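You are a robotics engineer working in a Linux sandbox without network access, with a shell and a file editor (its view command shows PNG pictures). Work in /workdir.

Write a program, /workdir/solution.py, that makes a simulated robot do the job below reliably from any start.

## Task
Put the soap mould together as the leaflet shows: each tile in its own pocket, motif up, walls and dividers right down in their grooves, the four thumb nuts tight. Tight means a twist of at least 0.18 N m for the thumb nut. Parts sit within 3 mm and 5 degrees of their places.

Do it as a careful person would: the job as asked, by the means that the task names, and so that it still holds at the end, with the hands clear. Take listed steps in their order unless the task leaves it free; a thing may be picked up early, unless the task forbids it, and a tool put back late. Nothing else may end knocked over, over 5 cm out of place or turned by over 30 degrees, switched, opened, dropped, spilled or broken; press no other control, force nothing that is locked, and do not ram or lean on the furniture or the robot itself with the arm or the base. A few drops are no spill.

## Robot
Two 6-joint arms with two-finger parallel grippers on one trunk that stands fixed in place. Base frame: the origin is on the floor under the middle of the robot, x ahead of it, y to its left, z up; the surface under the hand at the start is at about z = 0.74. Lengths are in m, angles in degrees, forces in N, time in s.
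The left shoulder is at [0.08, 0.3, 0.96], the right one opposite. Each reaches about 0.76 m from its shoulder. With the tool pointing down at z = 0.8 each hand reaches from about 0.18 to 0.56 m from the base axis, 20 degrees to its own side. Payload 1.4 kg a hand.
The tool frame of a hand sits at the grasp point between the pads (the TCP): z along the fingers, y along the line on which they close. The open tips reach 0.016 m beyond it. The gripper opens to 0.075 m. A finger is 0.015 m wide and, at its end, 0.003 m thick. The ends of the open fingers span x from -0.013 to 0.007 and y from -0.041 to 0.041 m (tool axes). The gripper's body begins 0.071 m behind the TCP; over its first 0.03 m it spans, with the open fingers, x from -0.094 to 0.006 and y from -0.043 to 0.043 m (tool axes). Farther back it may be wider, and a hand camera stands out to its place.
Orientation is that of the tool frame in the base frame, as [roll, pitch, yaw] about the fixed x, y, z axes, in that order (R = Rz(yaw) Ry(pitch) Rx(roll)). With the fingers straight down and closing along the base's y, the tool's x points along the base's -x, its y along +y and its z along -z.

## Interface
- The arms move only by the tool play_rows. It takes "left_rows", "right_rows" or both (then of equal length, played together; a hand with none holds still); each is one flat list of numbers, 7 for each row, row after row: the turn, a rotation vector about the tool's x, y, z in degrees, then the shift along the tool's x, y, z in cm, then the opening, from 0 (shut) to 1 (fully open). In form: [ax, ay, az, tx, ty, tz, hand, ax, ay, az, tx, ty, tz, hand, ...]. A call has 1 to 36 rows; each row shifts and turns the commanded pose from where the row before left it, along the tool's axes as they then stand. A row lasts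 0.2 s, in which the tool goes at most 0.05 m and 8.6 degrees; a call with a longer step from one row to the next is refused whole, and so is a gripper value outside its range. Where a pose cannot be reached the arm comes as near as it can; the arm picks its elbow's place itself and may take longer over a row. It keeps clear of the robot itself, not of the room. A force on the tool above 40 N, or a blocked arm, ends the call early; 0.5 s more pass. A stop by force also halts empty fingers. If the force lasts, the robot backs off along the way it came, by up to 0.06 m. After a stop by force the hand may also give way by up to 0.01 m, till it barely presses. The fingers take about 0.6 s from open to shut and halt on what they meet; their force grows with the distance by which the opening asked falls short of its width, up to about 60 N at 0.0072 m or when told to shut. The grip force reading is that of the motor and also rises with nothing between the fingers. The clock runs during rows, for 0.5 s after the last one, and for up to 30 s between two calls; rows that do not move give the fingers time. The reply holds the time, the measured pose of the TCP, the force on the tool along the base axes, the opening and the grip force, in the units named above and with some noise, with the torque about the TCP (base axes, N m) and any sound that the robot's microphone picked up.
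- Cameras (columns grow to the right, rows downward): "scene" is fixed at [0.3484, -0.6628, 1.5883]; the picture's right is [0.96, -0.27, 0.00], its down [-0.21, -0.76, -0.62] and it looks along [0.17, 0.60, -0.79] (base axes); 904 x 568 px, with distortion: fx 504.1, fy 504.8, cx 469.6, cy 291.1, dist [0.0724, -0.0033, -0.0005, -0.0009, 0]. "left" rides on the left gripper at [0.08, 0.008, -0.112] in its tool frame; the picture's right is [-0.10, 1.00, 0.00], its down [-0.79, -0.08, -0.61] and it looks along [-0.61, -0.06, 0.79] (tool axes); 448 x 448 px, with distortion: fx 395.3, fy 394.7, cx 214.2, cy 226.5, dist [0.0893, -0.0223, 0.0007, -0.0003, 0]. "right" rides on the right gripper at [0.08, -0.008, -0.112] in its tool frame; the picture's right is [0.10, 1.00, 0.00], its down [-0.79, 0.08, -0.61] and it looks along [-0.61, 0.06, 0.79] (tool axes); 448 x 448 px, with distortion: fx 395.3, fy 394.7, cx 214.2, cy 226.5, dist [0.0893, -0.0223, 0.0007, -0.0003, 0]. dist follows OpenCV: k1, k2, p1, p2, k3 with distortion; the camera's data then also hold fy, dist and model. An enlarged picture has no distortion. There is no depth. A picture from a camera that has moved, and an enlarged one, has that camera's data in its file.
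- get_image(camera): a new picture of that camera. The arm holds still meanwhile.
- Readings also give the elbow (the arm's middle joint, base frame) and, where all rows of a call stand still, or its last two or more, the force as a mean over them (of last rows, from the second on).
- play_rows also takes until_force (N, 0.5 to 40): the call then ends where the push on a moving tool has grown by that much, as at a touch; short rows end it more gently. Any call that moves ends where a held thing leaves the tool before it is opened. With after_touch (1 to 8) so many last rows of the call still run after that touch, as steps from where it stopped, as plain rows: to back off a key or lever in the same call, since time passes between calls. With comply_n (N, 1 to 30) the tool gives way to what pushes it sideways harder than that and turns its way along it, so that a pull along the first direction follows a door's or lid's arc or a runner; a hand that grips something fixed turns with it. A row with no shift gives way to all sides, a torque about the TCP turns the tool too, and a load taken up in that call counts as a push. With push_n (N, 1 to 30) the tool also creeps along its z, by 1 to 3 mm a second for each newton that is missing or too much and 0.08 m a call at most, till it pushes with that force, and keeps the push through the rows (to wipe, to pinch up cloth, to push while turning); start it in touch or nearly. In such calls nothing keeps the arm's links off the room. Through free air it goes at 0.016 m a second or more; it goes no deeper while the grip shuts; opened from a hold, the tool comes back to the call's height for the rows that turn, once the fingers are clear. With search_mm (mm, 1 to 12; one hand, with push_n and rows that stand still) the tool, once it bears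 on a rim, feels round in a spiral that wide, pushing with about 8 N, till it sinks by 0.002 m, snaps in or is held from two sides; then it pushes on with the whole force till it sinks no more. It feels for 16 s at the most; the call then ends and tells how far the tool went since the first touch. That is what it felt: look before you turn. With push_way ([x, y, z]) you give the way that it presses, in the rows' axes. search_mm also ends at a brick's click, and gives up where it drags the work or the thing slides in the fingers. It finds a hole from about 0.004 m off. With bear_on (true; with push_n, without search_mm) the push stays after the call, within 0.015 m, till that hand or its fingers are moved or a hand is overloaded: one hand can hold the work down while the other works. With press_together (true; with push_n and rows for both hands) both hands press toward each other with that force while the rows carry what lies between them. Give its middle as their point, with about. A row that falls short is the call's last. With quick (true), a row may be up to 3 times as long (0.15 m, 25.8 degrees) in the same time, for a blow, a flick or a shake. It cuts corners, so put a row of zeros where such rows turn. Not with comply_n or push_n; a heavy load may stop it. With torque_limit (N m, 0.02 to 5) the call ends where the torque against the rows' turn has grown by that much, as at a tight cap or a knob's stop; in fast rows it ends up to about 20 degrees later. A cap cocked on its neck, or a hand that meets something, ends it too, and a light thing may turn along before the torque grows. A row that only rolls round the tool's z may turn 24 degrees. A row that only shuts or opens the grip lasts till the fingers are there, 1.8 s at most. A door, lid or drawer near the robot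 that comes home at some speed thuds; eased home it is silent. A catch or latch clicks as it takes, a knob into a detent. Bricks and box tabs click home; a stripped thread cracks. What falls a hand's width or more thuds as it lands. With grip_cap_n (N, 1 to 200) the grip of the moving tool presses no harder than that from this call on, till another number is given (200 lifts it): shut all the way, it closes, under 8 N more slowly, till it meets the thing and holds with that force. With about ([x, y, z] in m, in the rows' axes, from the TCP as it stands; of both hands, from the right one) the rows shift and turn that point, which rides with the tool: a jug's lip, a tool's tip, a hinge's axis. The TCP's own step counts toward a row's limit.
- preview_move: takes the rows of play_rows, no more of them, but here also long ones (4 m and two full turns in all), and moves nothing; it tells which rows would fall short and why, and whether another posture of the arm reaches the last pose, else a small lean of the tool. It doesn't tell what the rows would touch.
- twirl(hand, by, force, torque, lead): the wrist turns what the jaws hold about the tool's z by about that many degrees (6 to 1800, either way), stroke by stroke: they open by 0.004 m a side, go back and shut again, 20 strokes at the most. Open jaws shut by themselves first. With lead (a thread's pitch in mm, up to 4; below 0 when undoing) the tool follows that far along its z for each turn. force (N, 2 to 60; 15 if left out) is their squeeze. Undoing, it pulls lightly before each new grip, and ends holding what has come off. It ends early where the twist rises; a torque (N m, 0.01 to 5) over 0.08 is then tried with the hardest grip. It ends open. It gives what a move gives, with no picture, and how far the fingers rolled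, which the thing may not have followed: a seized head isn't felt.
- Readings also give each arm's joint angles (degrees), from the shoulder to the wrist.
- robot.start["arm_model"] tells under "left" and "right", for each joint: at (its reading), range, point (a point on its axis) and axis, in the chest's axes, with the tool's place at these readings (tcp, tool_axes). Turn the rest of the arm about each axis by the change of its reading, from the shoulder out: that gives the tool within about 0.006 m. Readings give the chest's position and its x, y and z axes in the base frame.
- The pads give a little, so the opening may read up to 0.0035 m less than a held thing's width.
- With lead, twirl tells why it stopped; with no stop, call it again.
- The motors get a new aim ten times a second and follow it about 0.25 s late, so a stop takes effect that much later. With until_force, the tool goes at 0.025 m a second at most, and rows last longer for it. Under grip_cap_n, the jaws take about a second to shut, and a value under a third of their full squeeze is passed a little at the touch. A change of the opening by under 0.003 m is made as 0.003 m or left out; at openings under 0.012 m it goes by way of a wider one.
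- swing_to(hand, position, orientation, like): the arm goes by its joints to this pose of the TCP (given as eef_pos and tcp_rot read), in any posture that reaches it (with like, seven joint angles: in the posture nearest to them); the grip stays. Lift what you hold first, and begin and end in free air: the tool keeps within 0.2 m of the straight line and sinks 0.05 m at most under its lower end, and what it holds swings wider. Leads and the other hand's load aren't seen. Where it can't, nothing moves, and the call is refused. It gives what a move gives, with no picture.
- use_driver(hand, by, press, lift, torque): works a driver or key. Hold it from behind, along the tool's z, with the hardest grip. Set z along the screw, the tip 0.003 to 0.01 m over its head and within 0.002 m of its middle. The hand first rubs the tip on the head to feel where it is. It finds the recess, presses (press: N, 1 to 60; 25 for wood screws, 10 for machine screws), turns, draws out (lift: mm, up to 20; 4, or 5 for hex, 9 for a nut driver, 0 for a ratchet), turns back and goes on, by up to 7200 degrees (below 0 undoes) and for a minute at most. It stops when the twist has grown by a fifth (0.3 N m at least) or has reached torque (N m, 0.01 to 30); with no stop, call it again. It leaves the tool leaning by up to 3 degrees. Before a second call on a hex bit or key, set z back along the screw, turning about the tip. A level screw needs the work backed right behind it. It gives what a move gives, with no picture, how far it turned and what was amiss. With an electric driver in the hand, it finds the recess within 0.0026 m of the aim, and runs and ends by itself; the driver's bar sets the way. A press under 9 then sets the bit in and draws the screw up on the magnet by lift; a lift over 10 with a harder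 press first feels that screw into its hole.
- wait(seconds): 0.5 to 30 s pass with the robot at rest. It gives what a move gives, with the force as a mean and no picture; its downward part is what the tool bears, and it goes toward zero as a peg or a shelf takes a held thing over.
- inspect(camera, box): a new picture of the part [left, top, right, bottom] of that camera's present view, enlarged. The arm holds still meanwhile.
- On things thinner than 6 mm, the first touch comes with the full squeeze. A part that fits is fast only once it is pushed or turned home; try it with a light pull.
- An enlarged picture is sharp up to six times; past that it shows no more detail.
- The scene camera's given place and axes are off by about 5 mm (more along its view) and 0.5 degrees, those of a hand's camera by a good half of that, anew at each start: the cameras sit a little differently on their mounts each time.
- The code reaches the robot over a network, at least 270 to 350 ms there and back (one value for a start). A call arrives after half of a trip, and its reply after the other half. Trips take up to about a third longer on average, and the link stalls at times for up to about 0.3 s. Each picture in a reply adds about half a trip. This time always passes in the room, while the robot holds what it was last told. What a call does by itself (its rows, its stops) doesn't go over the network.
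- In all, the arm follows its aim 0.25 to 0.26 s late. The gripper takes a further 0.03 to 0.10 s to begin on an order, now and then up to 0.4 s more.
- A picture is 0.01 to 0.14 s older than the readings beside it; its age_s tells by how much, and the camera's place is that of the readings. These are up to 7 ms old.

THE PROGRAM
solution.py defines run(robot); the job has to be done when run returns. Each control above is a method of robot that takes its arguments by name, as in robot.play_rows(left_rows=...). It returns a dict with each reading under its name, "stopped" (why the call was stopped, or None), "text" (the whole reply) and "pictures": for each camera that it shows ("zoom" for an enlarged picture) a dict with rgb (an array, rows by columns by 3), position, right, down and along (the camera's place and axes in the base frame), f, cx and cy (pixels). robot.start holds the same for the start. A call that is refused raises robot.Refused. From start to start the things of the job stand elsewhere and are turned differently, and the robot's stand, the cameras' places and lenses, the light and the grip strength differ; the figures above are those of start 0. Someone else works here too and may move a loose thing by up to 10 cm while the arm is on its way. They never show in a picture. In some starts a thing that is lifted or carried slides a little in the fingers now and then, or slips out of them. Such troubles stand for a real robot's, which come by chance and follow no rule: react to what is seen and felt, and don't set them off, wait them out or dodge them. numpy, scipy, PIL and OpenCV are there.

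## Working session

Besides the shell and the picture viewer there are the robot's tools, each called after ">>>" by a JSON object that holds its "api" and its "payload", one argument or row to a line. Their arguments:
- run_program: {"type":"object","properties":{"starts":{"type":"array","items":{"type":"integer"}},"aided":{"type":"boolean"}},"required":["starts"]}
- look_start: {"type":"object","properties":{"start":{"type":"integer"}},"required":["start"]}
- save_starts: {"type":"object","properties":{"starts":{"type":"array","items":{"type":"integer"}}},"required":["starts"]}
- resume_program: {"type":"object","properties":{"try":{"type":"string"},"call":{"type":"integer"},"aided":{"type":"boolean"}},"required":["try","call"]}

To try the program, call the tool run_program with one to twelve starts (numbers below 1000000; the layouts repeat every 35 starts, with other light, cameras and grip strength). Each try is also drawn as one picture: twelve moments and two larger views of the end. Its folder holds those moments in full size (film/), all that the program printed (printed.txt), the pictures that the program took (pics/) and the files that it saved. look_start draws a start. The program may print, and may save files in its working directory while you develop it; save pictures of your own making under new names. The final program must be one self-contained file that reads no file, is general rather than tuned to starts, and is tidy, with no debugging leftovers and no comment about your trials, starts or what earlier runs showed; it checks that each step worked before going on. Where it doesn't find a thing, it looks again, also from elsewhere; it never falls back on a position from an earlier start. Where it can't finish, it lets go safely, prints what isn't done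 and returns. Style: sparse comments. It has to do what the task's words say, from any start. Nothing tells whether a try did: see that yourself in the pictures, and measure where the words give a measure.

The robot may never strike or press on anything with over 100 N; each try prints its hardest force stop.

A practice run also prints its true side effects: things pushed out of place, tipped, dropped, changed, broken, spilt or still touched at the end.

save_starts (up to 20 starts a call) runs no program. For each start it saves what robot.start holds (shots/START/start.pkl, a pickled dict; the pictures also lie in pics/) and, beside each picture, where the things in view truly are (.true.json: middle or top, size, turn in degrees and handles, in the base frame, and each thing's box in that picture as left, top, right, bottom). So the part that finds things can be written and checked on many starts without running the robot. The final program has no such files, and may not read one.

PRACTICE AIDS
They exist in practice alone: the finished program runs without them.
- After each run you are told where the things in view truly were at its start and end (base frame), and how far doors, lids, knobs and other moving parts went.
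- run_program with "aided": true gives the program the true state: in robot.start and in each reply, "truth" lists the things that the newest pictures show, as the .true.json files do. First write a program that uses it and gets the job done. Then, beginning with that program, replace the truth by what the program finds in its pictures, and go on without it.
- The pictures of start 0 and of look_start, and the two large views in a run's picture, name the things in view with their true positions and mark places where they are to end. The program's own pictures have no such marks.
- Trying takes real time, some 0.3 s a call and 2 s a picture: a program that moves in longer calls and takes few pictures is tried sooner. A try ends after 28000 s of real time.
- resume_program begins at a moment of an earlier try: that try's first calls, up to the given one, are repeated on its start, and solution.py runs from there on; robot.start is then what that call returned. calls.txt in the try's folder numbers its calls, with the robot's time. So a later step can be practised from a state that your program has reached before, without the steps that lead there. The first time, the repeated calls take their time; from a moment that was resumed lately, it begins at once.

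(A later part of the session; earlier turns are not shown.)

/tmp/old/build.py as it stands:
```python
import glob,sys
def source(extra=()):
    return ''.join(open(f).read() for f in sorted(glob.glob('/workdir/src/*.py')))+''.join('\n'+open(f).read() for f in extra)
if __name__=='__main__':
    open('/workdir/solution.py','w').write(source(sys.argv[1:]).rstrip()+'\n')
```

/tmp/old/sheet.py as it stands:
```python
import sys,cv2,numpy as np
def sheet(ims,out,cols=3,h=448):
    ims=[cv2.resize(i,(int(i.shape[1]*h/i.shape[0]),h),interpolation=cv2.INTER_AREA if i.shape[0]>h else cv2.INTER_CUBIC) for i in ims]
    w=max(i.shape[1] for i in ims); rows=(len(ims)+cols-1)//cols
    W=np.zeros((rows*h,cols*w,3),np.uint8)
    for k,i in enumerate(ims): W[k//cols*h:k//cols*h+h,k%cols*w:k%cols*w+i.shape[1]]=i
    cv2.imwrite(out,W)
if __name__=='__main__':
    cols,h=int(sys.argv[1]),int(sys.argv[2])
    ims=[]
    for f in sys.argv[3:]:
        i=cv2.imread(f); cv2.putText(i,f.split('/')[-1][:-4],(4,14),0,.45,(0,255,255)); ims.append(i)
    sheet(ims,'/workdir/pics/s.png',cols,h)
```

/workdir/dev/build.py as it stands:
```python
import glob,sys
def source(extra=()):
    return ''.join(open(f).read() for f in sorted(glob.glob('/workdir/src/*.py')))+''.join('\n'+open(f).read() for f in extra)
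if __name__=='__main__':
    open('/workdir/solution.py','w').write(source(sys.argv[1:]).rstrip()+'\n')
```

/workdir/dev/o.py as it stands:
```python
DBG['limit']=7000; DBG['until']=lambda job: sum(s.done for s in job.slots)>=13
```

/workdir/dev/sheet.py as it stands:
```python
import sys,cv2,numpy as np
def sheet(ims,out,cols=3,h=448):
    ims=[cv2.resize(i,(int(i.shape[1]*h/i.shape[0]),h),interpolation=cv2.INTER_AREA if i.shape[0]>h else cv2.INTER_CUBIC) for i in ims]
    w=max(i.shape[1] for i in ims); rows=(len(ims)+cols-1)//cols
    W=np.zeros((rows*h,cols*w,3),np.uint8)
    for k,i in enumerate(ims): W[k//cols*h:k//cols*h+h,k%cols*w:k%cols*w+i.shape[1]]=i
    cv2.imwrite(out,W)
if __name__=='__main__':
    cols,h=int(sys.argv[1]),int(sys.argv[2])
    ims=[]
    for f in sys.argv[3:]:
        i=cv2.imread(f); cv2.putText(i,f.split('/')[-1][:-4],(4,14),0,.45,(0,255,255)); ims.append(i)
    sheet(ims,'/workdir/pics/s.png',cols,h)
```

```bash
cd /workdir && echo "DBG['limit']=7000" > dev/o.py && python dev/build.py dev/debug.py dev/main.py dev/o.py && python -c "import ast;ast.parse(open('solution.py').read())" && rm -rf /tmp/src_065 && cp -r src /tmp/src_065; df -h /workdir | tail -1
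```

```text
/dev/vda        252G  4.9G   77G   6% /
```

>>> {"api": "run_program", "payload": {
  "starts": [250,251,252,253,254,255,256,257,258,259]
}}

```text
start 250: the program ran to its end; ended at 1994 s after 994 calls; force stops 0; side effects: none; picture: runs/065_start250/film.png
truly, at the start (base frame, m): mould base middle [0.534, -0.057, 0.786], turned 168.0 degrees; pink motif tile middle [0.451, -0.383, 0.747], turned -79.0 degrees; yellow motif tile middle [0.426, -0.547, 0.747], turned 174.0 degrees; teal motif tile middle [0.489, -0.269, 0.747], turned -62.0 degrees; purple motif tile middle [0.343, -0.316, 0.747], turned -80.0 degrees; orange motif tile middle [0.383, -0.466, 0.747], turned -91.0 degrees; blue motif tile middle [0.343, -0.393, 0.747], turned -97.0 degrees; long wall middle [0.325, 0.201, 0.765], turned -92.0 degrees; end wall middle [0.431, 0.184, 0.765], turned 100.0 degrees; cross divider middle [0.606, 0.235, 0.771], turned -107.0 degrees; clamp bar middle [0.618, -0.491, 0.745], turned -67.0 degrees; long wall middle [0.375, 0.219, 0.765], turned 89.0 degrees; end wall middle [0.506, 0.27, 0.765], turned -91.0 degrees; cross divider middle [0.644, 0.223, 0.771], turned -107.0 degrees; clamp bar middle [0.719, -0.273, 0.745], turned -162.0 degrees; long divider middle [0.568, 0.246, 0.771], turned -107.0 degrees
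truly, at the end (base frame, m): mould base middle [0.434, -0.044, 0.786], turned -179.0 degrees; pink motif tile middle [0.492, -0.081, 0.762], turned 1.0 degrees; yellow motif tile middle [0.435, -0.082, 0.762], turned 1.0 degrees; teal motif tile middle [0.378, -0.083, 0.762], turned 1.0 degrees; purple motif tile middle [0.491, -0.005, 0.762], turned 1.0 degrees; orange motif tile middle [0.434, -0.005, 0.762], turned 1.0 degrees; blue motif tile middle [0.377, -0.006, 0.762], turned 1.0 degrees; long wall middle [0.435, -0.127, 0.785], turned 1.0 degrees; end wall middle [0.345, -0.045, 0.785], turned -89.0 degrees; cross divider middle [0.463, -0.043, 0.785], turned 91.0 degrees; clamp bar middle [0.33, -0.044, 0.815], turned 91.0 degrees; long wall middle [0.433, 0.04, 0.785], turned -179.0 degrees; end wall middle [0.524, -0.043, 0.785], turned 91.0 degrees; cross divider middle [0.406, -0.044, 0.785], turned 91.0 degrees; clamp bar middle [0.539, -0.042, 0.815], turned -89.0 degrees; long divider middle [0.435, -0.044, 0.785], turned -179.0 degrees
e grew by the amount asked; the commanded pose is now the measured one
[990 2418s] TEXT ["left joints allow a turn about the tool's z of: [220.0, -10.0]", 'stopped in row 4 (left hand): the torque grew by the amount asked; the commanded pose is now the measured one']
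[990 2418s]   twist True 0.45 [-0.22, -0.18, 0.04] w 24.1 54.1
The mould is put together.
[994 2423s] END 19 done; MB 250 cpu 192
                                                                                                                                                                                                                                                                                                                                                                                                                                                                                                                                                                                                                                                                                                                                                                                                                                                                                                                                                                                                                                                                                                                                                                                                                                                                                                                                                                                                                                                                                                                                                                                                                                                                                                                                                                                                                                                                                                                                                                                                                                                                                                                                                                                    .

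start 251: the program ran to its end; ended at 2185 s after 1135 calls; force stops 0; side effects: none; picture: runs/065_start251/film.png
truly, at the start (base frame, m): mould base middle [0.47, -0.17, 0.786], turned 8.0 degrees; pink motif tile middle [0.387, -0.416, 0.747], turned -107.0 degrees; yellow motif tile middle [0.336, -0.636, 0.747], turned -28.0 degrees; teal motif tile middle [0.37, -0.335, 0.747], turned -95.0 degrees; purple motif tile middle [0.275, -0.381, 0.747], turned -58.0 degrees; orange motif tile middle [0.359, -0.528, 0.747], turned -94.0 degrees; blue motif tile middle [0.242, -0.51, 0.747], turned -97.0 degrees; long wall middle [0.216, 0.126, 0.765], turned -95.0 degrees; end wall middle [0.336, 0.089, 0.765], turned 94.0 degrees; cross divider middle [0.544, 0.113, 0.771], turned -98.0 degrees; clamp bar middle [0.465, -0.418, 0.745], turned -90.0 degrees; long wall middle [0.292, 0.059, 0.765], turned 94.0 degrees; end wall middle [0.409, 0.156, 0.765], turned -102.0 degrees; cross divider middle [0.584, 0.107, 0.771], turned -98.0 degrees; clamp bar middle [0.582, -0.5, 0.745], turned 108.0 degrees; long divider middle [0.504, 0.119, 0.771], turned -98.0 degrees
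truly, at the end (base frame, m): mould base middle [0.375, -0.08, 0.786], turned 3.0 degrees; pink motif tile middle [0.316, -0.044, 0.762], turned 3.0 degrees; yellow motif tile middle [0.373, -0.041, 0.762], turned -177.0 degrees; teal motif tile middle [0.43, -0.039, 0.762], turned 3.0 degrees; purple motif tile middle [0.32, -0.121, 0.762], turned 3.0 degrees; orange motif tile middle [0.376, -0.119, 0.762], turned 3.0 degrees; blue motif tile middle [0.434, -0.116, 0.762], turned 3.0 degrees; long wall middle [0.379, -0.164, 0.785], turned 3.0 degrees; end wall middle [0.464, -0.076, 0.785], turned 93.0 degrees; cross divider middle [0.347, -0.082, 0.785], turned -87.0 degrees; clamp bar middle [0.271, -0.085, 0.815], turned 92.0 degrees; long wall middle [0.371, 0.003, 0.785], turned -177.0 degrees; end wall middle [0.286, -0.084, 0.785], turned -88.0 degrees; cross divider middle [0.404, -0.079, 0.785], turned -87.0 degrees; clamp bar middle [0.478, -0.076, 0.815], turned -87.0 degrees; long divider middle [0.376, -0.08, 0.785], turned 3.0 degrees
 by the amount asked; the commanded pose is now the measured one
[1131 2529s] TEXT ["right joints allow a turn about the tool's z of: [140.0, -100.0]", 'stopped in row 5 (right hand): the torque grew by the amount asked; the commanded pose is now the measured one']
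[1131 2529s]   twist True 0.45 [-0.11, -0.06, 0.02] w 23.5 52.9
The mould is put together.
[1135 2535s] END 19 done; MB 272 cpu 240
                                                                                                                                                                                                                                                                                                                                                                                                                                                                                                                                                                                                                                                                                                                                                                                                                                                                                                                                                                                                                                                                                                                                                                                                                                                                                                                                                                                                                                                                                                                                                                                                                                                                                                                                                                                                                                                                                                                                                                                                                                                                                                                                                                                    .

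start 252: the program ran to its end; ended at 1714 s after 861 calls; force stops 0; side effects: none; picture: runs/065_start252/film.png
truly, at the start (base frame, m): mould base middle [0.427, -0.029, 0.786], turned 86.0 degrees; pink motif tile middle [0.367, -0.356, 0.747], turned -97.0 degrees; yellow motif tile middle [0.283, -0.449, 0.747], turned 12.0 degrees; teal motif tile middle [0.362, -0.235, 0.747], turned 142.0 degrees; purple motif tile middle [0.256, -0.26, 0.747], turned 57.0 degrees; blue motif tile middle [0.266, -0.356, 0.747], turned -93.0 degrees; long wall middle [0.248, 0.221, 0.765], turned -91.0 degrees; end wall middle [0.347, 0.213, 0.765], turned 96.0 degrees; cross divider middle [0.501, 0.212, 0.771], turned -93.0 degrees; clamp bar middle [0.45, -0.286, 0.745], turned -85.0 degrees; long wall middle [0.29, 0.22, 0.765], turned 92.0 degrees; end wall middle [0.404, 0.215, 0.765], turned -100.0 degrees; cross divider middle [0.541, 0.21, 0.771], turned -93.0 degrees; clamp bar middle [0.62, -0.4, 0.745], turned 5.0 degrees; long divider middle [0.461, 0.214, 0.771], turned -93.0 degrees; thumb nut middle [0.249, -0.022, 0.747], turned 60.0 degrees
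truly, at the end (base frame, m): mould base middle [0.427, -0.029, 0.786], turned 86.0 degrees; pink motif tile middle [0.385, -0.084, 0.762], turned -94.0 degrees; yellow motif tile middle [0.389, -0.027, 0.762], turned 86.0 degrees; teal motif tile middle [0.392, 0.031, 0.762], turned 87.0 degrees; purple motif tile middle [0.462, -0.088, 0.762], turned 87.0 degrees; orange motif tile middle [0.465, -0.031, 0.762], turned -93.0 degrees; blue motif tile middle [0.469, 0.026, 0.762], turned 87.0 degrees; long wall middle [0.343, -0.024, 0.785], turned -94.0 degrees; end wall middle [0.422, -0.118, 0.785], turned -4.0 degrees; cross divider middle [0.426, -0.058, 0.785], turned 176.0 degrees; clamp bar middle [0.434, 0.075, 0.815], turned -3.0 degrees; long wall middle [0.511, -0.034, 0.785], turned 86.0 degrees; end wall middle [0.434, 0.06, 0.785], turned 177.0 degrees; cross divider middle [0.429, -0.001, 0.785], turned 177.0 degrees; clamp bar middle [0.421, -0.132, 0.815], turned -4.0 degrees; long divider middle [0.428, -0.029, 0.785], turned 86.0 degrees
ng the nut to its place
[860 1977s] > recover
[860 1977s] > arrange
[860 1977s] > return_rack
[860 1977s] > bring nut(0.279,-0.166,0.745,-85) slot nut
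[860 1977s] > draw_near nut(0.279,-0.166,0.745,-85)
[860 1977s] > stand_up nut(0.279,-0.166,0.745,-85)
Trouble: no hand can bring the nut to its place
[860 1977s] > recover
Not done: nut is not in its place
[861 1981s] END 18 done; MB 230 cpu 181
                                                                                                                                                                                                                                                                                                                                                                                                                                                                                                                                                                                                                                                                                                                                                                                                                                                                                                                                                                                                                                                                                                                                                                                                                                                                                                                                                                                                                                                                                                                                                                                                                                                                                                                                                                                                                                                                                                                                                                                                                                                                                                                                                                                    .

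start 253: the program ran to its end; ended at 1869 s after 937 calls; force stops 0; side effects: none; picture: runs/065_start253/film.png
truly, at the start (base frame, m): mould base middle [0.46, -0.046, 0.786], turned 86.0 degrees; pink motif tile middle [0.362, -0.429, 0.747], turned 37.0 degrees; yellow motif tile middle [0.249, -0.471, 0.747], turned -48.0 degrees; teal motif tile middle [0.505, -0.305, 0.747], turned -113.0 degrees; purple motif tile middle [0.283, -0.293, 0.747], turned 81.0 degrees; orange motif tile middle [0.268, -0.58, 0.747], turned -94.0 degrees; blue motif tile middle [0.265, -0.371, 0.747], turned -103.0 degrees; long wall middle [0.217, 0.178, 0.765], turned -93.0 degrees; end wall middle [0.445, 0.224, 0.765], turned 88.0 degrees; cross divider middle [0.538, 0.235, 0.771], turned -81.0 degrees; clamp bar middle [0.474, -0.552, 0.745], turned 76.0 degrees; long wall middle [0.277, 0.18, 0.765], turned 83.0 degrees; end wall middle [0.382, 0.256, 0.765], turned -74.0 degrees; cross divider middle [0.578, 0.241, 0.771], turned -81.0 degrees; clamp bar middle [0.605, -0.425, 0.745], turned -87.0 degrees; long divider middle [0.499, 0.229, 0.771], turned -81.0 degrees
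truly, at the end (base frame, m): mould base middle [0.416, -0.047, 0.786], turned 90.0 degrees; pink motif tile middle [0.377, -0.104, 0.762], turned 90.0 degrees; teal motif tile middle [0.378, 0.009, 0.762], turned -91.0 degrees; purple motif tile middle [0.455, -0.105, 0.762], turned 90.0 degrees; orange motif tile middle [0.455, -0.047, 0.762], turned -90.0 degrees; blue motif tile middle [0.455, 0.009, 0.762], turned 90.0 degrees; long wall middle [0.499, -0.048, 0.785], turned 90.0 degrees; end wall middle [0.417, 0.042, 0.785], turned 180.0 degrees; cross divider middle [0.416, -0.076, 0.785], turned 0.0 degrees; clamp bar middle [0.415, -0.151, 0.815], turned 180.0 degrees; long wall middle [0.332, -0.047, 0.785], turned -90.0 degrees; end wall middle [0.416, -0.137, 0.785], turned 0.0 degrees; cross divider middle [0.417, -0.018, 0.785], turned 0.0 degrees; clamp bar middle [0.416, 0.056, 0.815], turned 0.0 degrees; long divider middle [0.416, -0.046, 0.785], turned -90.0 degrees; thumb nut middle [0.332, -0.151, 0.827], turned -88.0 degrees
e grew by the amount asked; the commanded pose is now the measured one
[933 2187s] TEXT ["left joints allow a turn about the tool's z of: [170.0, -70.0]", 'stopped in row 7 (left hand): the torque grew by the amount asked; the commanded pose is now the measured one']
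[933 2187s]   twist True 0.45 [-0.12, 0.03, -0.03] w 23.7 49.9
The mould is put together.
[937 2193s] END 19 done; MB 270 cpu 188
                                                                                                                                                                                                                                                                                                                                                                                                                                                                                                                                                                                                                                                                                                                                                                                                                                                                                                                                                                                                                                                                                                                                                                                                                                                                                                                                                                                                                                                                                                                                                                                                                                                                                                                                                                                                                                                                                                                                                                                                                                                                                                                                                                                    .

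start 254: the program ran to its end; ended at 2105 s after 1073 calls; force stops 0; side effects: none; picture: runs/065_start254/film.png
truly, at the start (base frame, m): mould base middle [0.482, -0.015, 0.786], turned 172.0 degrees; pink motif tile middle [0.348, -0.387, 0.747], turned -81.0 degrees; yellow motif tile middle [0.251, -0.503, 0.747], turned -132.0 degrees; teal motif tile middle [0.43, -0.211, 0.747], turned -105.0 degrees; purple motif tile middle [0.287, -0.182, 0.747], turned 10.0 degrees; orange motif tile middle [0.396, -0.521, 0.747], turned -2.0 degrees; blue motif tile middle [0.293, -0.276, 0.747], turned -171.0 degrees; long wall middle [0.241, 0.216, 0.765], turned -97.0 degrees; end wall middle [0.335, 0.264, 0.765], turned 90.0 degrees; cross divider middle [0.551, 0.2, 0.771], turned -98.0 degrees; clamp bar middle [0.479, -0.378, 0.745], turned -98.0 degrees; long wall middle [0.3, 0.226, 0.765], turned 89.0 degrees; end wall middle [0.417, 0.26, 0.765], turned -75.0 degrees; cross divider middle [0.591, 0.195, 0.771], turned -98.0 degrees; clamp bar middle [0.728, -0.373, 0.745], turned -106.0 degrees; long divider middle [0.511, 0.205, 0.771], turned -98.0 degrees
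truly, at the end (base frame, m): mould base middle [0.414, -0.025, 0.786], turned 179.0 degrees; pink motif tile middle [0.471, -0.064, 0.762], turned 0.0 degrees; yellow motif tile middle [0.414, -0.063, 0.762], turned -1.0 degrees; purple motif tile middle [0.472, 0.013, 0.762], turned 0.0 degrees; orange motif tile middle [0.415, 0.014, 0.762], turned 179.0 degrees; blue motif tile middle [0.358, 0.014, 0.762], turned 0.0 degrees; long wall middle [0.414, -0.108, 0.785], turned 0.0 degrees; end wall middle [0.325, -0.024, 0.785], turned -91.0 degrees; cross divider middle [0.443, -0.025, 0.785], turned 89.0 degrees; clamp bar middle [0.311, -0.023, 0.815], turned -91.0 degrees; long wall middle [0.415, 0.058, 0.785], turned 179.0 degrees; end wall middle [0.504, -0.026, 0.785], turned 89.0 degrees; cross divider middle [0.386, -0.025, 0.785], turned 89.0 degrees; clamp bar middle [0.519, -0.026, 0.815], turned -90.0 degrees; long divider middle [0.415, -0.025, 0.785], turned 179.0 degrees; thumb nut middle [0.519, 0.058, 0.827], turned -119.0 degrees
 grew by the amount asked; the commanded pose is now the measured one
[1069 2541s] TEXT ["left joints allow a turn about the tool's z of: [170.0, -70.0]", 'stopped in row 8 (left hand): the torque grew by the amount asked; the commanded pose is now the measured one']
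[1069 2541s]   twist True 0.45 [-0.14, 0.0, 0.03] w 23.5 56.5
The mould is put together.
[1073 2546s] END 19 done; MB 282 cpu 218
                                                                                                                                                                                                                                                                                                                                                                                                                                                                                                                                                                                                                                                                                                                                                                                                                                                                                                                                                                                                                                                                                                                                                                                                                                                                                                                                                                                                                                                                                                                                                                                                                                                                                                                                                                                                                                                                                                                                                                                                                                                                                                                                                                                    .

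start 255: the program ran to its end; ended at 106 s after 66 calls; force stops 0; side effects: none; picture: runs/065_start255/film.png
truly, at the start (base frame, m): mould base middle [0.449, -0.017, 0.786], turned -97.0 degrees; pink motif tile middle [0.344, -0.325, 0.747], turned -110.0 degrees; yellow motif tile middle [0.244, -0.513, 0.747], turned -113.0 degrees; teal motif tile middle [0.389, -0.211, 0.747], turned -93.0 degrees; purple motif tile middle [0.252, -0.203, 0.747], turned -4.0 degrees; orange motif tile middle [0.35, -0.448, 0.747], turned -72.0 degrees; blue motif tile middle [0.237, -0.356, 0.747], turned 161.0 degrees; long wall middle [0.238, 0.401, 0.765], turned 96.0 degrees; end wall middle [0.347, 0.233, 0.765], turned 89.0 degrees; cross divider middle [0.483, 0.319, 0.771], turned -82.0 degrees; clamp bar middle [0.507, -0.334, 0.745], turned -86.0 degrees; long wall middle [0.301, 0.215, 0.765], turned 86.0 degrees; end wall middle [0.388, 0.255, 0.765], turned -89.0 degrees; cross divider middle [0.523, 0.325, 0.771], turned -82.0 degrees; clamp bar middle [0.645, -0.287, 0.745], turned 115.0 degrees; long divider middle [0.443, 0.313, 0.771], turned -82.0 degrees
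truly, at the end (base frame, m): mould base middle [0.449, -0.017, 0.786], turned -97.0 degrees; pink motif tile middle [0.344, -0.325, 0.747], turned -110.0 degrees; yellow motif tile middle [0.244, -0.513, 0.747], turned -113.0 degrees; teal motif tile middle [0.389, -0.211, 0.747], turned -93.0 degrees; purple motif tile middle [0.252, -0.203, 0.747], turned -4.0 degrees; orange motif tile middle [0.35, -0.448, 0.747], turned -72.0 degrees; blue motif tile middle [0.237, -0.356, 0.747], turned 161.0 degrees; long wall middle [0.238, 0.401, 0.765], turned 96.0 degrees; end wall middle [0.347, 0.233, 0.765], turned 89.0 degrees; cross divider middle [0.483, 0.319, 0.771], turned -82.0 degrees; clamp bar middle [0.507, -0.334, 0.745], turned -86.0 degrees; long wall middle [0.301, 0.215, 0.765], turned 86.0 degrees; end wall middle [0.388, 0.255, 0.765], turned -89.0 degrees; cross divider middle [0.523, 0.325, 0.771], turned -82.0 degrees; clamp bar middle [0.645, -0.287, 0.745], turned 115.0 degrees; long divider middle [0.443, 0.313, 0.771], turned -82.0 degrees
not in its place; long wall is not in its place; end wall is not in its place; end wall is not in its place; long divider is not in its place; cross divider is not in its place; cross divider is not in its place; bar is not in its place; bar is not in its place; nut is not in its place; nut is not in its place; nut is not in its place; nut is not in its place
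[66 103s] END 0 done; MB 290 cpu 16
                                                                                                                                                                                                                                                                                                                                                                                                                                                                                                                                                                                                                                                                                                                                                                                                                                                                                                                                                                                                                                                                                                                                                                                                                                                                                                                                                                                                                                                                                                                                                                                                                                                                                                                                                                                                                                                                                                                                                                                                                                                                                                                                                                                    .

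start 256: the program ran to its end; ended at 1183 s after 676 calls; force stops 0; side effects: none; picture: runs/065_start256/film.png
truly, at the start (base frame, m): mould base middle [0.481, -0.047, 0.786], turned -87.0 degrees; pink motif tile middle [0.557, -0.346, 0.747], turned -104.0 degrees; yellow motif tile middle [0.343, -0.429, 0.747], turned 25.0 degrees; teal motif tile middle [0.459, -0.271, 0.747], turned -116.0 degrees; purple motif tile middle [0.36, -0.237, 0.747], turned -81.0 degrees; orange motif tile middle [0.531, -0.445, 0.747], turned -179.0 degrees; blue motif tile middle [0.342, -0.315, 0.747], turned -97.0 degrees; long wall middle [0.317, 0.304, 0.765], turned -88.0 degrees; end wall middle [0.441, 0.307, 0.765], turned 89.0 degrees; cross divider middle [0.615, 0.222, 0.771], turned -64.0 degrees; clamp bar middle [0.68, -0.39, 0.745], turned 108.0 degrees; long wall middle [0.393, 0.258, 0.765], turned 93.0 degrees; end wall middle [0.494, 0.236, 0.765], turned -104.0 degrees; cross divider middle [0.65, 0.239, 0.771], turned -64.0 degrees; clamp bar middle [0.686, -0.042, 0.745], turned -79.0 degrees; long divider middle [0.579, 0.204, 0.771], turned -64.0 degrees
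truly, at the end (base frame, m): mould base middle [0.449, -0.013, 0.786], turned -85.0 degrees; pink motif tile middle [0.482, 0.048, 0.762], turned -85.0 degrees; yellow motif tile middle [0.487, -0.009, 0.762], turned 95.0 degrees; teal motif tile middle [0.492, -0.066, 0.762], turned -85.0 degrees; purple motif tile middle [0.405, 0.04, 0.762], turned -85.0 degrees; orange motif tile middle [0.41, -0.016, 0.762], turned -85.0 degrees; blue motif tile middle [0.416, -0.073, 0.762], turned -85.0 degrees; long wall middle [0.366, -0.021, 0.785], turned -85.0 degrees; end wall middle [0.442, 0.075, 0.785], turned -175.0 degrees; cross divider middle [0.451, -0.041, 0.785], turned 5.0 degrees; clamp bar middle [0.44, 0.091, 0.815], turned -175.0 degrees; long wall middle [0.532, -0.006, 0.785], turned 95.0 degrees; end wall middle [0.457, -0.102, 0.785], turned 5.0 degrees; cross divider middle [0.447, 0.015, 0.785], turned 5.0 degrees; clamp bar middle [0.459, -0.116, 0.815], turned -175.0 degrees; long divider middle [0.449, -0.013, 0.785], turned -85.0 degrees
 about the tool's z of: [0.0, -10.0]", "right joints allow a turn about the tool's z of: [0.0, -10.0]", 'the left forearm leant on something, up to 16 N']
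[676 1222s] !! in recover the arms are in each other's way
Trouble: the arms are in each other's way
Not done: nut is not tight; nut is not in its place; nut is not in its place; nut is not in its place
[676 1222s] END 15 done; MB 249 cpu 165
                                                                                                                                                                                                                                                                                                                                                                                                                                                                                                                                                                                                                                                                                                                                                                                                                                                                                                                                                                                                                                                                                                                                                                                                                                                                                                                                                                                                                                                                                                                                                                                                                                                                                                                                                                                                                                                                                                                                                                                                                                                                                                                                                                                    .

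start 257: the program ran to its end; ended at 2259 s after 1163 calls; force stops 0; side effects: none; picture: runs/065_start257/film.png
truly, at the start (base frame, m): mould base middle [0.567, -0.09, 0.786], turned -24.0 degrees; pink motif tile middle [0.467, -0.397, 0.747], turned -86.0 degrees; yellow motif tile middle [0.365, -0.532, 0.747], turned 122.0 degrees; teal motif tile middle [0.461, -0.286, 0.747], turned -106.0 degrees; purple motif tile middle [0.346, -0.276, 0.747], turned -138.0 degrees; orange motif tile middle [0.48, -0.5, 0.747], turned 68.0 degrees; blue motif tile middle [0.368, -0.412, 0.747], turned -110.0 degrees; long wall middle [0.33, 0.249, 0.765], turned 91.0 degrees; end wall middle [0.435, 0.194, 0.765], turned 97.0 degrees; cross divider middle [0.692, 0.224, 0.771], turned -79.0 degrees; clamp bar middle [0.56, -0.38, 0.745], turned -90.0 degrees; long wall middle [0.381, 0.248, 0.765], turned 93.0 degrees; end wall middle [0.519, 0.261, 0.765], turned -93.0 degrees; cross divider middle [0.732, 0.231, 0.771], turned -79.0 degrees; clamp bar middle [0.719, -0.414, 0.745], turned -33.0 degrees; long divider middle [0.653, 0.216, 0.771], turned -79.0 degrees
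truly, at the end (base frame, m): mould base middle [0.427, -0.005, 0.786], turned -2.0 degrees; pink motif tile middle [0.371, 0.035, 0.762], turned -2.0 degrees; yellow motif tile middle [0.428, 0.033, 0.762], turned 178.0 degrees; teal motif tile middle [0.486, 0.031, 0.762], turned -2.0 degrees; purple motif tile middle [0.369, -0.042, 0.762], turned -1.0 degrees; orange motif tile middle [0.426, -0.044, 0.762], turned 179.0 degrees; blue motif tile middle [0.484, -0.046, 0.762], turned -2.0 degrees; long wall middle [0.425, -0.089, 0.785], turned -2.0 degrees; end wall middle [0.338, -0.004, 0.785], turned -91.0 degrees; cross divider middle [0.399, -0.004, 0.785], turned -91.0 degrees; clamp bar middle [0.324, -0.001, 0.815], turned 89.0 degrees; long wall middle [0.43, 0.078, 0.785], turned 178.0 degrees; end wall middle [0.516, -0.008, 0.785], turned 88.0 degrees; cross divider middle [0.456, -0.006, 0.785], turned -91.0 degrees; clamp bar middle [0.53, -0.008, 0.815], turned 88.0 degrees; long divider middle [0.428, -0.005, 0.785], turned -2.0 degrees
w by the amount asked; the commanded pose is now the measured one
[1159 2835s] TEXT ["right joints allow a turn about the tool's z of: [180.0, -60.0]", 'stopped in row 6 (right hand): the torque grew by the amount asked; the commanded pose is now the measured one']
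[1159 2835s]   twist True 0.45 [0.06, -0.08, -0.05] w 23.4 52.2
The mould is put together.
[1163 2844s] END 19 done; MB 260 cpu 241
                                                                                                                                                                                                                                                                                                                                                                                                                                                                                                                                                                                                                                                                                                                                                                                                                                                                                                                                                                                                                                                                                                                                                                                                                                                                                                                                                                                                                                                                                                                                                                                                                                                                                                                                                                                                                                                                                                                                                                                                                                                                                                                                                                                    .

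start 258: the program ran to its end; ended at 1965 s after 1030 calls; force stops 0; side effects: none; picture: runs/065_start258/film.png
truly, at the start (base frame, m): mould base middle [0.585, 0.02, 0.786], turned -9.0 degrees; pink motif tile middle [0.472, -0.322, 0.747], turned -66.0 degrees; yellow motif tile middle [0.333, -0.492, 0.747], turned -111.0 degrees; teal motif tile middle [0.519, -0.191, 0.747], turned -106.0 degrees; purple motif tile middle [0.399, -0.135, 0.747], turned 1.0 degrees; orange motif tile middle [0.449, -0.5, 0.747], turned 41.0 degrees; blue motif tile middle [0.358, -0.331, 0.747], turned -87.0 degrees; long wall middle [0.333, 0.254, 0.765], turned -92.0 degrees; end wall middle [0.441, 0.293, 0.765], turned 99.0 degrees; cross divider middle [0.633, 0.265, 0.771], turned -84.0 degrees; clamp bar middle [0.661, -0.464, 0.745], turned 121.0 degrees; long wall middle [0.39, 0.293, 0.765], turned 90.0 degrees; end wall middle [0.503, 0.282, 0.765], turned -98.0 degrees; cross divider middle [0.672, 0.269, 0.771], turned -84.0 degrees; clamp bar middle [0.661, -0.234, 0.745], turned 100.0 degrees; long divider middle [0.593, 0.26, 0.771], turned -84.0 degrees
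truly, at the end (base frame, m): mould base middle [0.429, 0.014, 0.786], turned -1.0 degrees; pink motif tile middle [0.372, 0.053, 0.762], turned -1.0 degrees; teal motif tile middle [0.486, 0.051, 0.762], turned -1.0 degrees; purple motif tile middle [0.371, -0.024, 0.762], turned 0.0 degrees; blue motif tile middle [0.486, -0.025, 0.762], turned 0.0 degrees; long wall middle [0.428, -0.07, 0.785], turned -1.0 degrees; end wall middle [0.518, 0.012, 0.785], turned 89.0 degrees; cross divider middle [0.4, 0.014, 0.785], turned 89.0 degrees; long wall middle [0.43, 0.097, 0.785], turned 179.0 degrees; end wall middle [0.339, 0.015, 0.785], turned -91.0 degrees; cross divider middle [0.457, 0.014, 0.785], turned -91.0 degrees; clamp bar middle [0.531, 0.013, 0.815], turned 89.0 degrees; long divider middle [0.429, 0.014, 0.785], turned 179.0 degrees; thumb nut middle [0.326, 0.099, 0.827], turned 63.0 degrees; thumb nut middle [0.534, 0.096, 0.827], turned -149.0 degrees; thumb nut middle [0.532, -0.071, 0.827], turned 89.0 degrees
w by the amount asked; the commanded pose is now the measured one
[1026 2299s] TEXT ["right joints allow a turn about the tool's z of: [100.0, -130.0]", 'stopped in row 5 (right hand): the torque grew by the amount asked; the commanded pose is now the measured one']
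[1026 2299s]   twist True 0.45 [0.13, 0.01, -0.05] w 23.5 54.3
The mould is put together.
[1030 2305s] END 19 done; MB 261 cpu 200
                                                                                                                                                                                                                                                                                                                                                                                                                                                                                                                                                                                                                                                                                                                                                                                                                                                                                                                                                                                                                                                                                                                                                                                                                                                                                                                                                                                                                                                                                                                                                                                                                                                                                                                                                                                                                                                                                                                                                                                                                                                                                                                                                                                    .

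start 259: the program ran to its end; ended at 1896 s after 948 calls; force stops 0; side effects: none; picture: runs/065_start259/film.png
truly, at the start (base frame, m): mould base middle [0.458, 0.078, 0.786], turned -89.0 degrees; pink motif tile middle [0.408, -0.24, 0.747], turned -84.0 degrees; yellow motif tile middle [0.297, -0.434, 0.747], turned -59.0 degrees; teal motif tile middle [0.382, -0.116, 0.747], turned -64.0 degrees; purple motif tile middle [0.277, -0.156, 0.747], turned 96.0 degrees; orange motif tile middle [0.44, -0.405, 0.747], turned -18.0 degrees; blue motif tile middle [0.298, -0.235, 0.747], turned -93.0 degrees; long wall middle [0.275, 0.358, 0.765], turned -95.0 degrees; end wall middle [0.399, 0.366, 0.765], turned 86.0 degrees; cross divider middle [0.637, 0.338, 0.771], turned -58.0 degrees; clamp bar middle [0.5, -0.175, 0.745], turned -100.0 degrees; long wall middle [0.336, 0.378, 0.765], turned 85.0 degrees; end wall middle [0.455, 0.406, 0.765], turned -91.0 degrees; cross divider middle [0.671, 0.359, 0.771], turned -58.0 degrees; clamp bar middle [0.636, -0.164, 0.745], turned -104.0 degrees; long divider middle [0.603, 0.317, 0.771], turned -58.0 degrees
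truly, at the end (base frame, m): mould base middle [0.403, 0.078, 0.786], turned -79.0 degrees; pink motif tile middle [0.43, 0.142, 0.762], turned -79.0 degrees; yellow motif tile middle [0.441, 0.085, 0.762], turned -79.0 degrees; teal motif tile middle [0.451, 0.029, 0.762], turned -79.0 degrees; purple motif tile middle [0.354, 0.127, 0.762], turned -79.0 degrees; orange motif tile middle [0.366, 0.07, 0.762], turned -79.0 degrees; blue motif tile middle [0.376, 0.014, 0.762], turned -79.0 degrees; long wall middle [0.485, 0.094, 0.785], turned 101.0 degrees; end wall middle [0.421, -0.009, 0.785], turned 11.0 degrees; cross divider middle [0.408, 0.05, 0.785], turned 11.0 degrees; clamp bar middle [0.422, -0.023, 0.815], turned -169.0 degrees; long wall middle [0.321, 0.062, 0.785], turned -79.0 degrees; end wall middle [0.387, 0.165, 0.785], turned -169.0 degrees; cross divider middle [0.398, 0.106, 0.785], turned 11.0 degrees; clamp bar middle [0.384, 0.179, 0.815], turned -169.0 degrees; long divider middle [0.403, 0.078, 0.785], turned -79.0 degrees
grew by the amount asked; the commanded pose is now the measured one
[944 2235s] TEXT ["right joints allow a turn about the tool's z of: [210.0, -30.0]", 'stopped in row 8 (right hand): the torque grew by the amount asked; the commanded pose is now the measured one']
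[944 2235s]   twist True 0.45 [0.14, -0.28, -0.01] w 23.4 57.2
The mould is put together.
[948 2241s] END 19 done; MB 261 cpu 189
                                                                                                                                                                                                                                                                                                                                                                                                                                                                                                                                                                                                                                                                                                                                                                                                                                                                                                                                                                                                                                                                                                                                                                                                                                                                                                                                                                                                                                                                                                                                                                                                                                                                                                                                                                                                                                                                                                                                                                                                                                                                                                                                                                                    .
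```

```bash
cd /workdir; cut -c1-200 runs/065_start255/printed.txt | head -90
```

```text
[0 0s] > recover
[1 0s] TEXT ["left joints allow a turn about the tool's z of: [140.0, -100.0]"]
[3 2s] TEXT ["right joints allow a turn about the tool's z of: [80.0, -160.0]"]
[4 3s] > spot_base
[5 5s] TEXT ["right joints allow a turn about the tool's z of: [120.0, -120.0]"]
[6 6s] TEXT ["left joints allow a turn about the tool's z of: [120.0, -120.0]"]
[17 26s] !! in spot_base the base is nowhere to be seen
Trouble: the base is nowhere to be seen
[17 26s] > recover
[21 30s] > spot_base
[33 52s] !! in spot_base the base is nowhere to be seen
Trouble: the base is nowhere to be seen
[33 52s] > recover
[37 55s] > spot_base
[49 74s] !! in spot_base the base is nowhere to be seen
Trouble: the base is nowhere to be seen
[49 74s] > recover
[53 77s] > spot_base
[65 102s] !! in spot_base the base is nowhere to be seen
Trouble: the base is nowhere to be seen
[65 102s] > recover
Not done: yellow is not in its place; orange is not in its place; pink is not in its place; teal is not in its place; purple is not in its place; blue is not in its place; long wall is not in its plac
[66 103s] END 0 done; MB 290 cpu 16
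                                                                                                                                                                                                        
```

```bash
cd /workdir && grep -n -E '^\[' runs/065_start256/printed.txt | awk -F'[][ ]' '$2>=600' | cut -c1-330 | grep -v misfit | tail -60; grep -h "kind check" runs/065_*/printed.txt
```

```text
379:[640 1151s]  fit watch 0.84/755 nut 0.66/94 [-1.  -0.3  1.  -0.3  0.7  0. ]|base 0.51/4 [-0.1  0.1  0.   0.   0.   0.2] [-0.2  0.1  0.4 -0.   0.  -0. ] [-0.   0.  -0.4 -0.1  0.   0.2]
381:[643 1160s]  fit watch 0.84/755 nut 0.73/95 [ 0.5  0.1 -0.6 -0.1  0.4  0. ]|base 0.04/1 [-0.1 -0.3  0.   0.   0.  -0. ] [-0.3 -0.3 -0.2 -0.   0.  -0.1] [ 0.2  0.3 -0.2  0.   0.1  0. ]
384:[647 1169s]  fit watch 0.84/727 base 0.05/1 [ 0.1  0.1  0.   0.   0.  -0.1] [-0.2  0.2 -1.  -0.   0.  -0.1] [ 0.1 -0.1 -0.2  0.1  0.   0.1]
386:[647 1169s] > tighten slot nut
387:[650 1173s]  fit follow_nut 0.81/407 base 0.00/0 [1.4 3.3 0.  0.  0.  0.2] [ 0.2  0.2  0.9 -0.2  0.2  0.1]
388:[652 1188s]   twist True 12 [0.07, 0.08, 0.02] w 23.9 11.7
389:[654 1192s]  fit follow_nut 0.82/423 base 0.00/0 [-0.7 -2.9  0.   0.   0.  -0.3] [-0.1 -0.2 -0.4  0.   0.1 -0. ]
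390:[656 1198s] !! in tighten the fingers do not get round the nut
392:[656 1198s] > recover
393:[658 1205s] TEXT ['left hand out of reach, approached as far as the arm can: row 1 (row 1: joint 4 at its end (1 is at the shoulder); short by 0.008 m and 1.0 degrees)', "left joints allow a turn about the tool's z of: [0.0, -10.0]"]
394:[659 1208s] > search
395:[660 1209s] TEXT ['left hand out of reach, approached as far as the arm can: row 1 (row 1: joint 4 at its end (1 is at the shoulder); short by 0.012 m and 1.0 degrees)', "left joints allow a turn about the tool's z of: [0.0, -10.0]"]
396:[661 1213s] TEXT ['right hand out of reach, approached as far as the arm can: row 28 (row 28: the arm would meet the other arm; short by 0.031 m and 6.0 degrees)', "right joints allow a turn about the tool's z of: [0.0, -10.0]", 'the right forearm leant on something, up to 18 N']
397:[661 1213s] !! in search the arms are in each other's way
399:[661 1213s] > recover
400:[662 1214s] TEXT ['right hand out of reach, approached as far as the arm can: row 1 (row 1: the arm would meet the other arm; short by 0.017 m and 0.0 degrees)', "left joints allow a turn about the tool's z of: [20.0, -10.0]", "right joints allow a turn about the tool's z of: [20.0, -10.0]", 'the right forearm leant on somet
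401:[662 1214s] !! in recover the arms are in each other's way
403:[662 1214s] > recover
404:[663 1215s] TEXT ['right hand out of reach, approached as far as the arm can: row 2 (row 2: the arm would meet the other arm; short by 0.006 m and 0.0 degrees)', "left joints allow a turn about the tool's z of: [0.0, -10.0]", "right joints allow a turn about the tool's z of: [0.0, -10.0]", 'the left forearm leant on somethin
405:[663 1215s] !! in recover the arms are in each other's way
407:[663 1215s] > recover
408:[664 1215s] TEXT ['right hand out of reach, approached as far as the arm can: row 1 (row 1: the arm would meet the other arm; short by 0.015 m and 0.0 degrees)', "left joints allow a turn about the tool's z of: [0.0, -10.0]", "right joints allow a turn about the tool's z of: [0.0, -10.0]", 'the left forearm leant on somethin
409:[664 1215s] !! in recover the arms are in each other's way
411:[664 1215s] > recover
412:[665 1216s] TEXT ['right hand out of reach, approached as far as the arm can: row 1 (row 1: the arm would meet the other arm; short by 0.016 m and 0.0 degrees)', "left joints allow a turn about the tool's z of: [0.0, -10.0]", "right joints allow a turn about the tool's z of: [0.0, -10.0]", 'the left forearm leant on somethin
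413:[665 1216s] !! in recover the arms are in each other's way
415:[665 1216s] > recover
416:[666 1216s] TEXT ['right hand out of reach, approached as far as the arm can: row 1 (row 1: the arm would meet the other arm; short by 0.016 m and 0.0 degrees)', "left joints allow a turn about the tool's z of: [0.0, -10.0]", "right joints allow a turn about the tool's z of: [0.0, -10.0]", 'the left forearm leant on somethin
417:[666 1216s] !! in recover the arms are in each other's way
419:[666 1216s] > recover
420:[667 1217s] TEXT ['right hand out of reach, approached as far as the arm can: row 1 (row 1: the arm would meet the other arm; short by 0.016 m and 0.0 degrees)', "left joints allow a turn about the tool's z of: [0.0, -10.0]", "right joints allow a turn about the tool's z of: [0.0, -10.0]", 'the left forearm leant on somethin
421:[667 1217s] !! in recover the arms are in each other's way
423:[667 1217s] > recover
424:[668 1217s] TEXT ['right hand out of reach, approached as far as the arm can: row 1 (row 1: the arm would meet the other arm; short by 0.018 m and 0.0 degrees)', "left joints allow a turn about the tool's z of: [0.0, -10.0]", "right joints allow a turn about the tool's z of: [0.0, -10.0]", 'the left forearm leant on somethin
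425:[668 1217s] !! in recover the arms are in each other's way
427:[668 1217s] > recover
428:[669 1218s] TEXT ['right hand out of reach, approached as far as the arm can: row 1 (row 1: the arm would meet the other arm; short by 0.017 m and 0.0 degrees)', "left joints allow a turn about the tool's z of: [0.0, -10.0]", "right joints allow a turn about the tool's z of: [0.0, -10.0]", 'the left forearm leant on somethin
429:[669 1218s] !! in recover the arms are in each other's way
431:[669 1218s] > recover
432:[670 1218s] TEXT ['right hand out of reach, approached as far as the arm can: row 1 (row 1: the arm would meet the other arm; short by 0.016 m and 0.0 degrees)', "left joints allow a turn about the tool's z of: [0.0, -10.0]", "right joints allow a turn about the tool's z of: [0.0, -10.0]", 'the left forearm leant on somethin
433:[670 1218s] !! in recover the arms are in each other's way
435:[670 1218s] > recover
436:[671 1219s] TEXT ['right hand out of reach, approached as far as the arm can: row 1 (row 1: the arm would meet the other arm; short by 0.016 m and 0.0 degrees)', "left joints allow a turn about the tool's z of: [0.0, -10.0]", "right joints allow a turn about the tool's z of: [0.0, -10.0]", 'the left forearm leant on somethin
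437:[671 1219s] !! in recover the arms are in each other's way
439:[671 1219s] > recover
440:[672 1219s] TEXT ['right hand out of reach, approached as far as the arm can: row 1 (row 1: the arm would meet the other arm; short by 0.017 m and 0.0 degrees)', "left joints allow a turn about the tool's z of: [0.0, -10.0]", "right joints allow a turn about the tool's z of: [0.0, -10.0]", 'the left forearm leant on somethin
441:[672 1219s] !! in recover the arms are in each other's way
443:[672 1219s] > recover
444:[673 1220s] TEXT ['right hand out of reach, approached as far as the arm can: row 1 (row 1: the arm would meet the other arm; short by 0.017 m and 0.0 degrees)', "left joints allow a turn about the tool's z of: [0.0, -10.0]", "right joints allow a turn about the tool's z of: [0.0, -10.0]", 'the left forearm leant on somethin
445:[673 1220s] !! in recover the arms are in each other's way
447:[673 1220s] > recover
448:[674 1220s] TEXT ['right hand out of reach, approached as far as the arm can: row 1 (row 1: the arm would meet the other arm; short by 0.016 m and 0.0 degrees)', "left joints allow a turn about the tool's z of: [0.0, -10.0]", "right joints allow a turn about the tool's z of: [0.0, -10.0]", 'the left forearm leant on somethin
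449:[674 1220s] !! in recover the arms are in each other's way
451:[674 1220s] > recover
452:[675 1221s] TEXT ['right hand out of reach, approached as far as the arm can: row 1 (row 1: the arm would meet the other arm; short by 0.017 m and 0.0 degrees)', "left joints allow a turn about the tool's z of: [0.0, -10.0]", "right joints allow a turn about the tool's z of: [0.0, -10.0]", 'the left forearm leant on somethin
453:[675 1221s] !! in recover the arms are in each other's way
455:[675 1221s] > recover
456:[676 1222s] TEXT ['right hand out of reach, approached as far as the arm can: row 1 (row 1: the arm would meet the other arm; short by 0.017 m and 0.0 degrees)', "left joints allow a turn about the tool's z of: [0.0, -10.0]", "right joints allow a turn about the tool's z of: [0.0, -10.0]", 'the left forearm leant on somethin
457:[676 1222s] !! in recover the arms are in each other's way
460:[676 1222s] END 15 done; MB 249 cpu 165
[437 807s]   kind check: own 7.7 other -8.0 at 8 broadside True
[576 1049s]   kind check: own 29.4 other -6.5 at 3 broadside True
[412 717s]   kind check: own 16.6 other -5.9 at -9 broadside True
[441 791s]   kind check: own 20.1 other -7.4 at 2 broadside True
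[496 950s]   kind check: own 16.5 other -6.8 at 3 broadside True
[443 787s]   kind check: own 23.1 other -5.2 at -3 broadside True
[586 1198s]   kind check: own 29.3 other -5.8 at 5 broadside True
[461 769s]   kind check: own 20.3 other -6.9 at -9 broadside True
[416 742s]   kind check: own 14.2 other -5.7 at -7 broadside True
```

```bash
cd /workdir && ls runs/065_start255/pics | grep png | head -30 | tr '\n' ' '; python dev/sheet.py 2 420 runs/065_start255/pics/000_scene.png $(ls runs/065_start255/pics/*zoom.png | head -3)
```

```text
000_left.png 000_right.png 000_scene.png 002_left.png 004_right.png 008_zoom.png 011_zoom.png 013_zoom.png 016_zoom.png 018_zoom.png 021_zoom.png 023_left.png 025_right.png 028_zoom.png 030_zoom.png 033_zoom.png 036_zoom.png 038_zoom.png 041_zoom.png 043_left.png 045_right.png 048_zoom.png 050_zoom.png 053_zoom.png 056_zoom.png 058_zoom.png 061_zoom.png 063_left.png 065_right.png 068_zoom.png 
```

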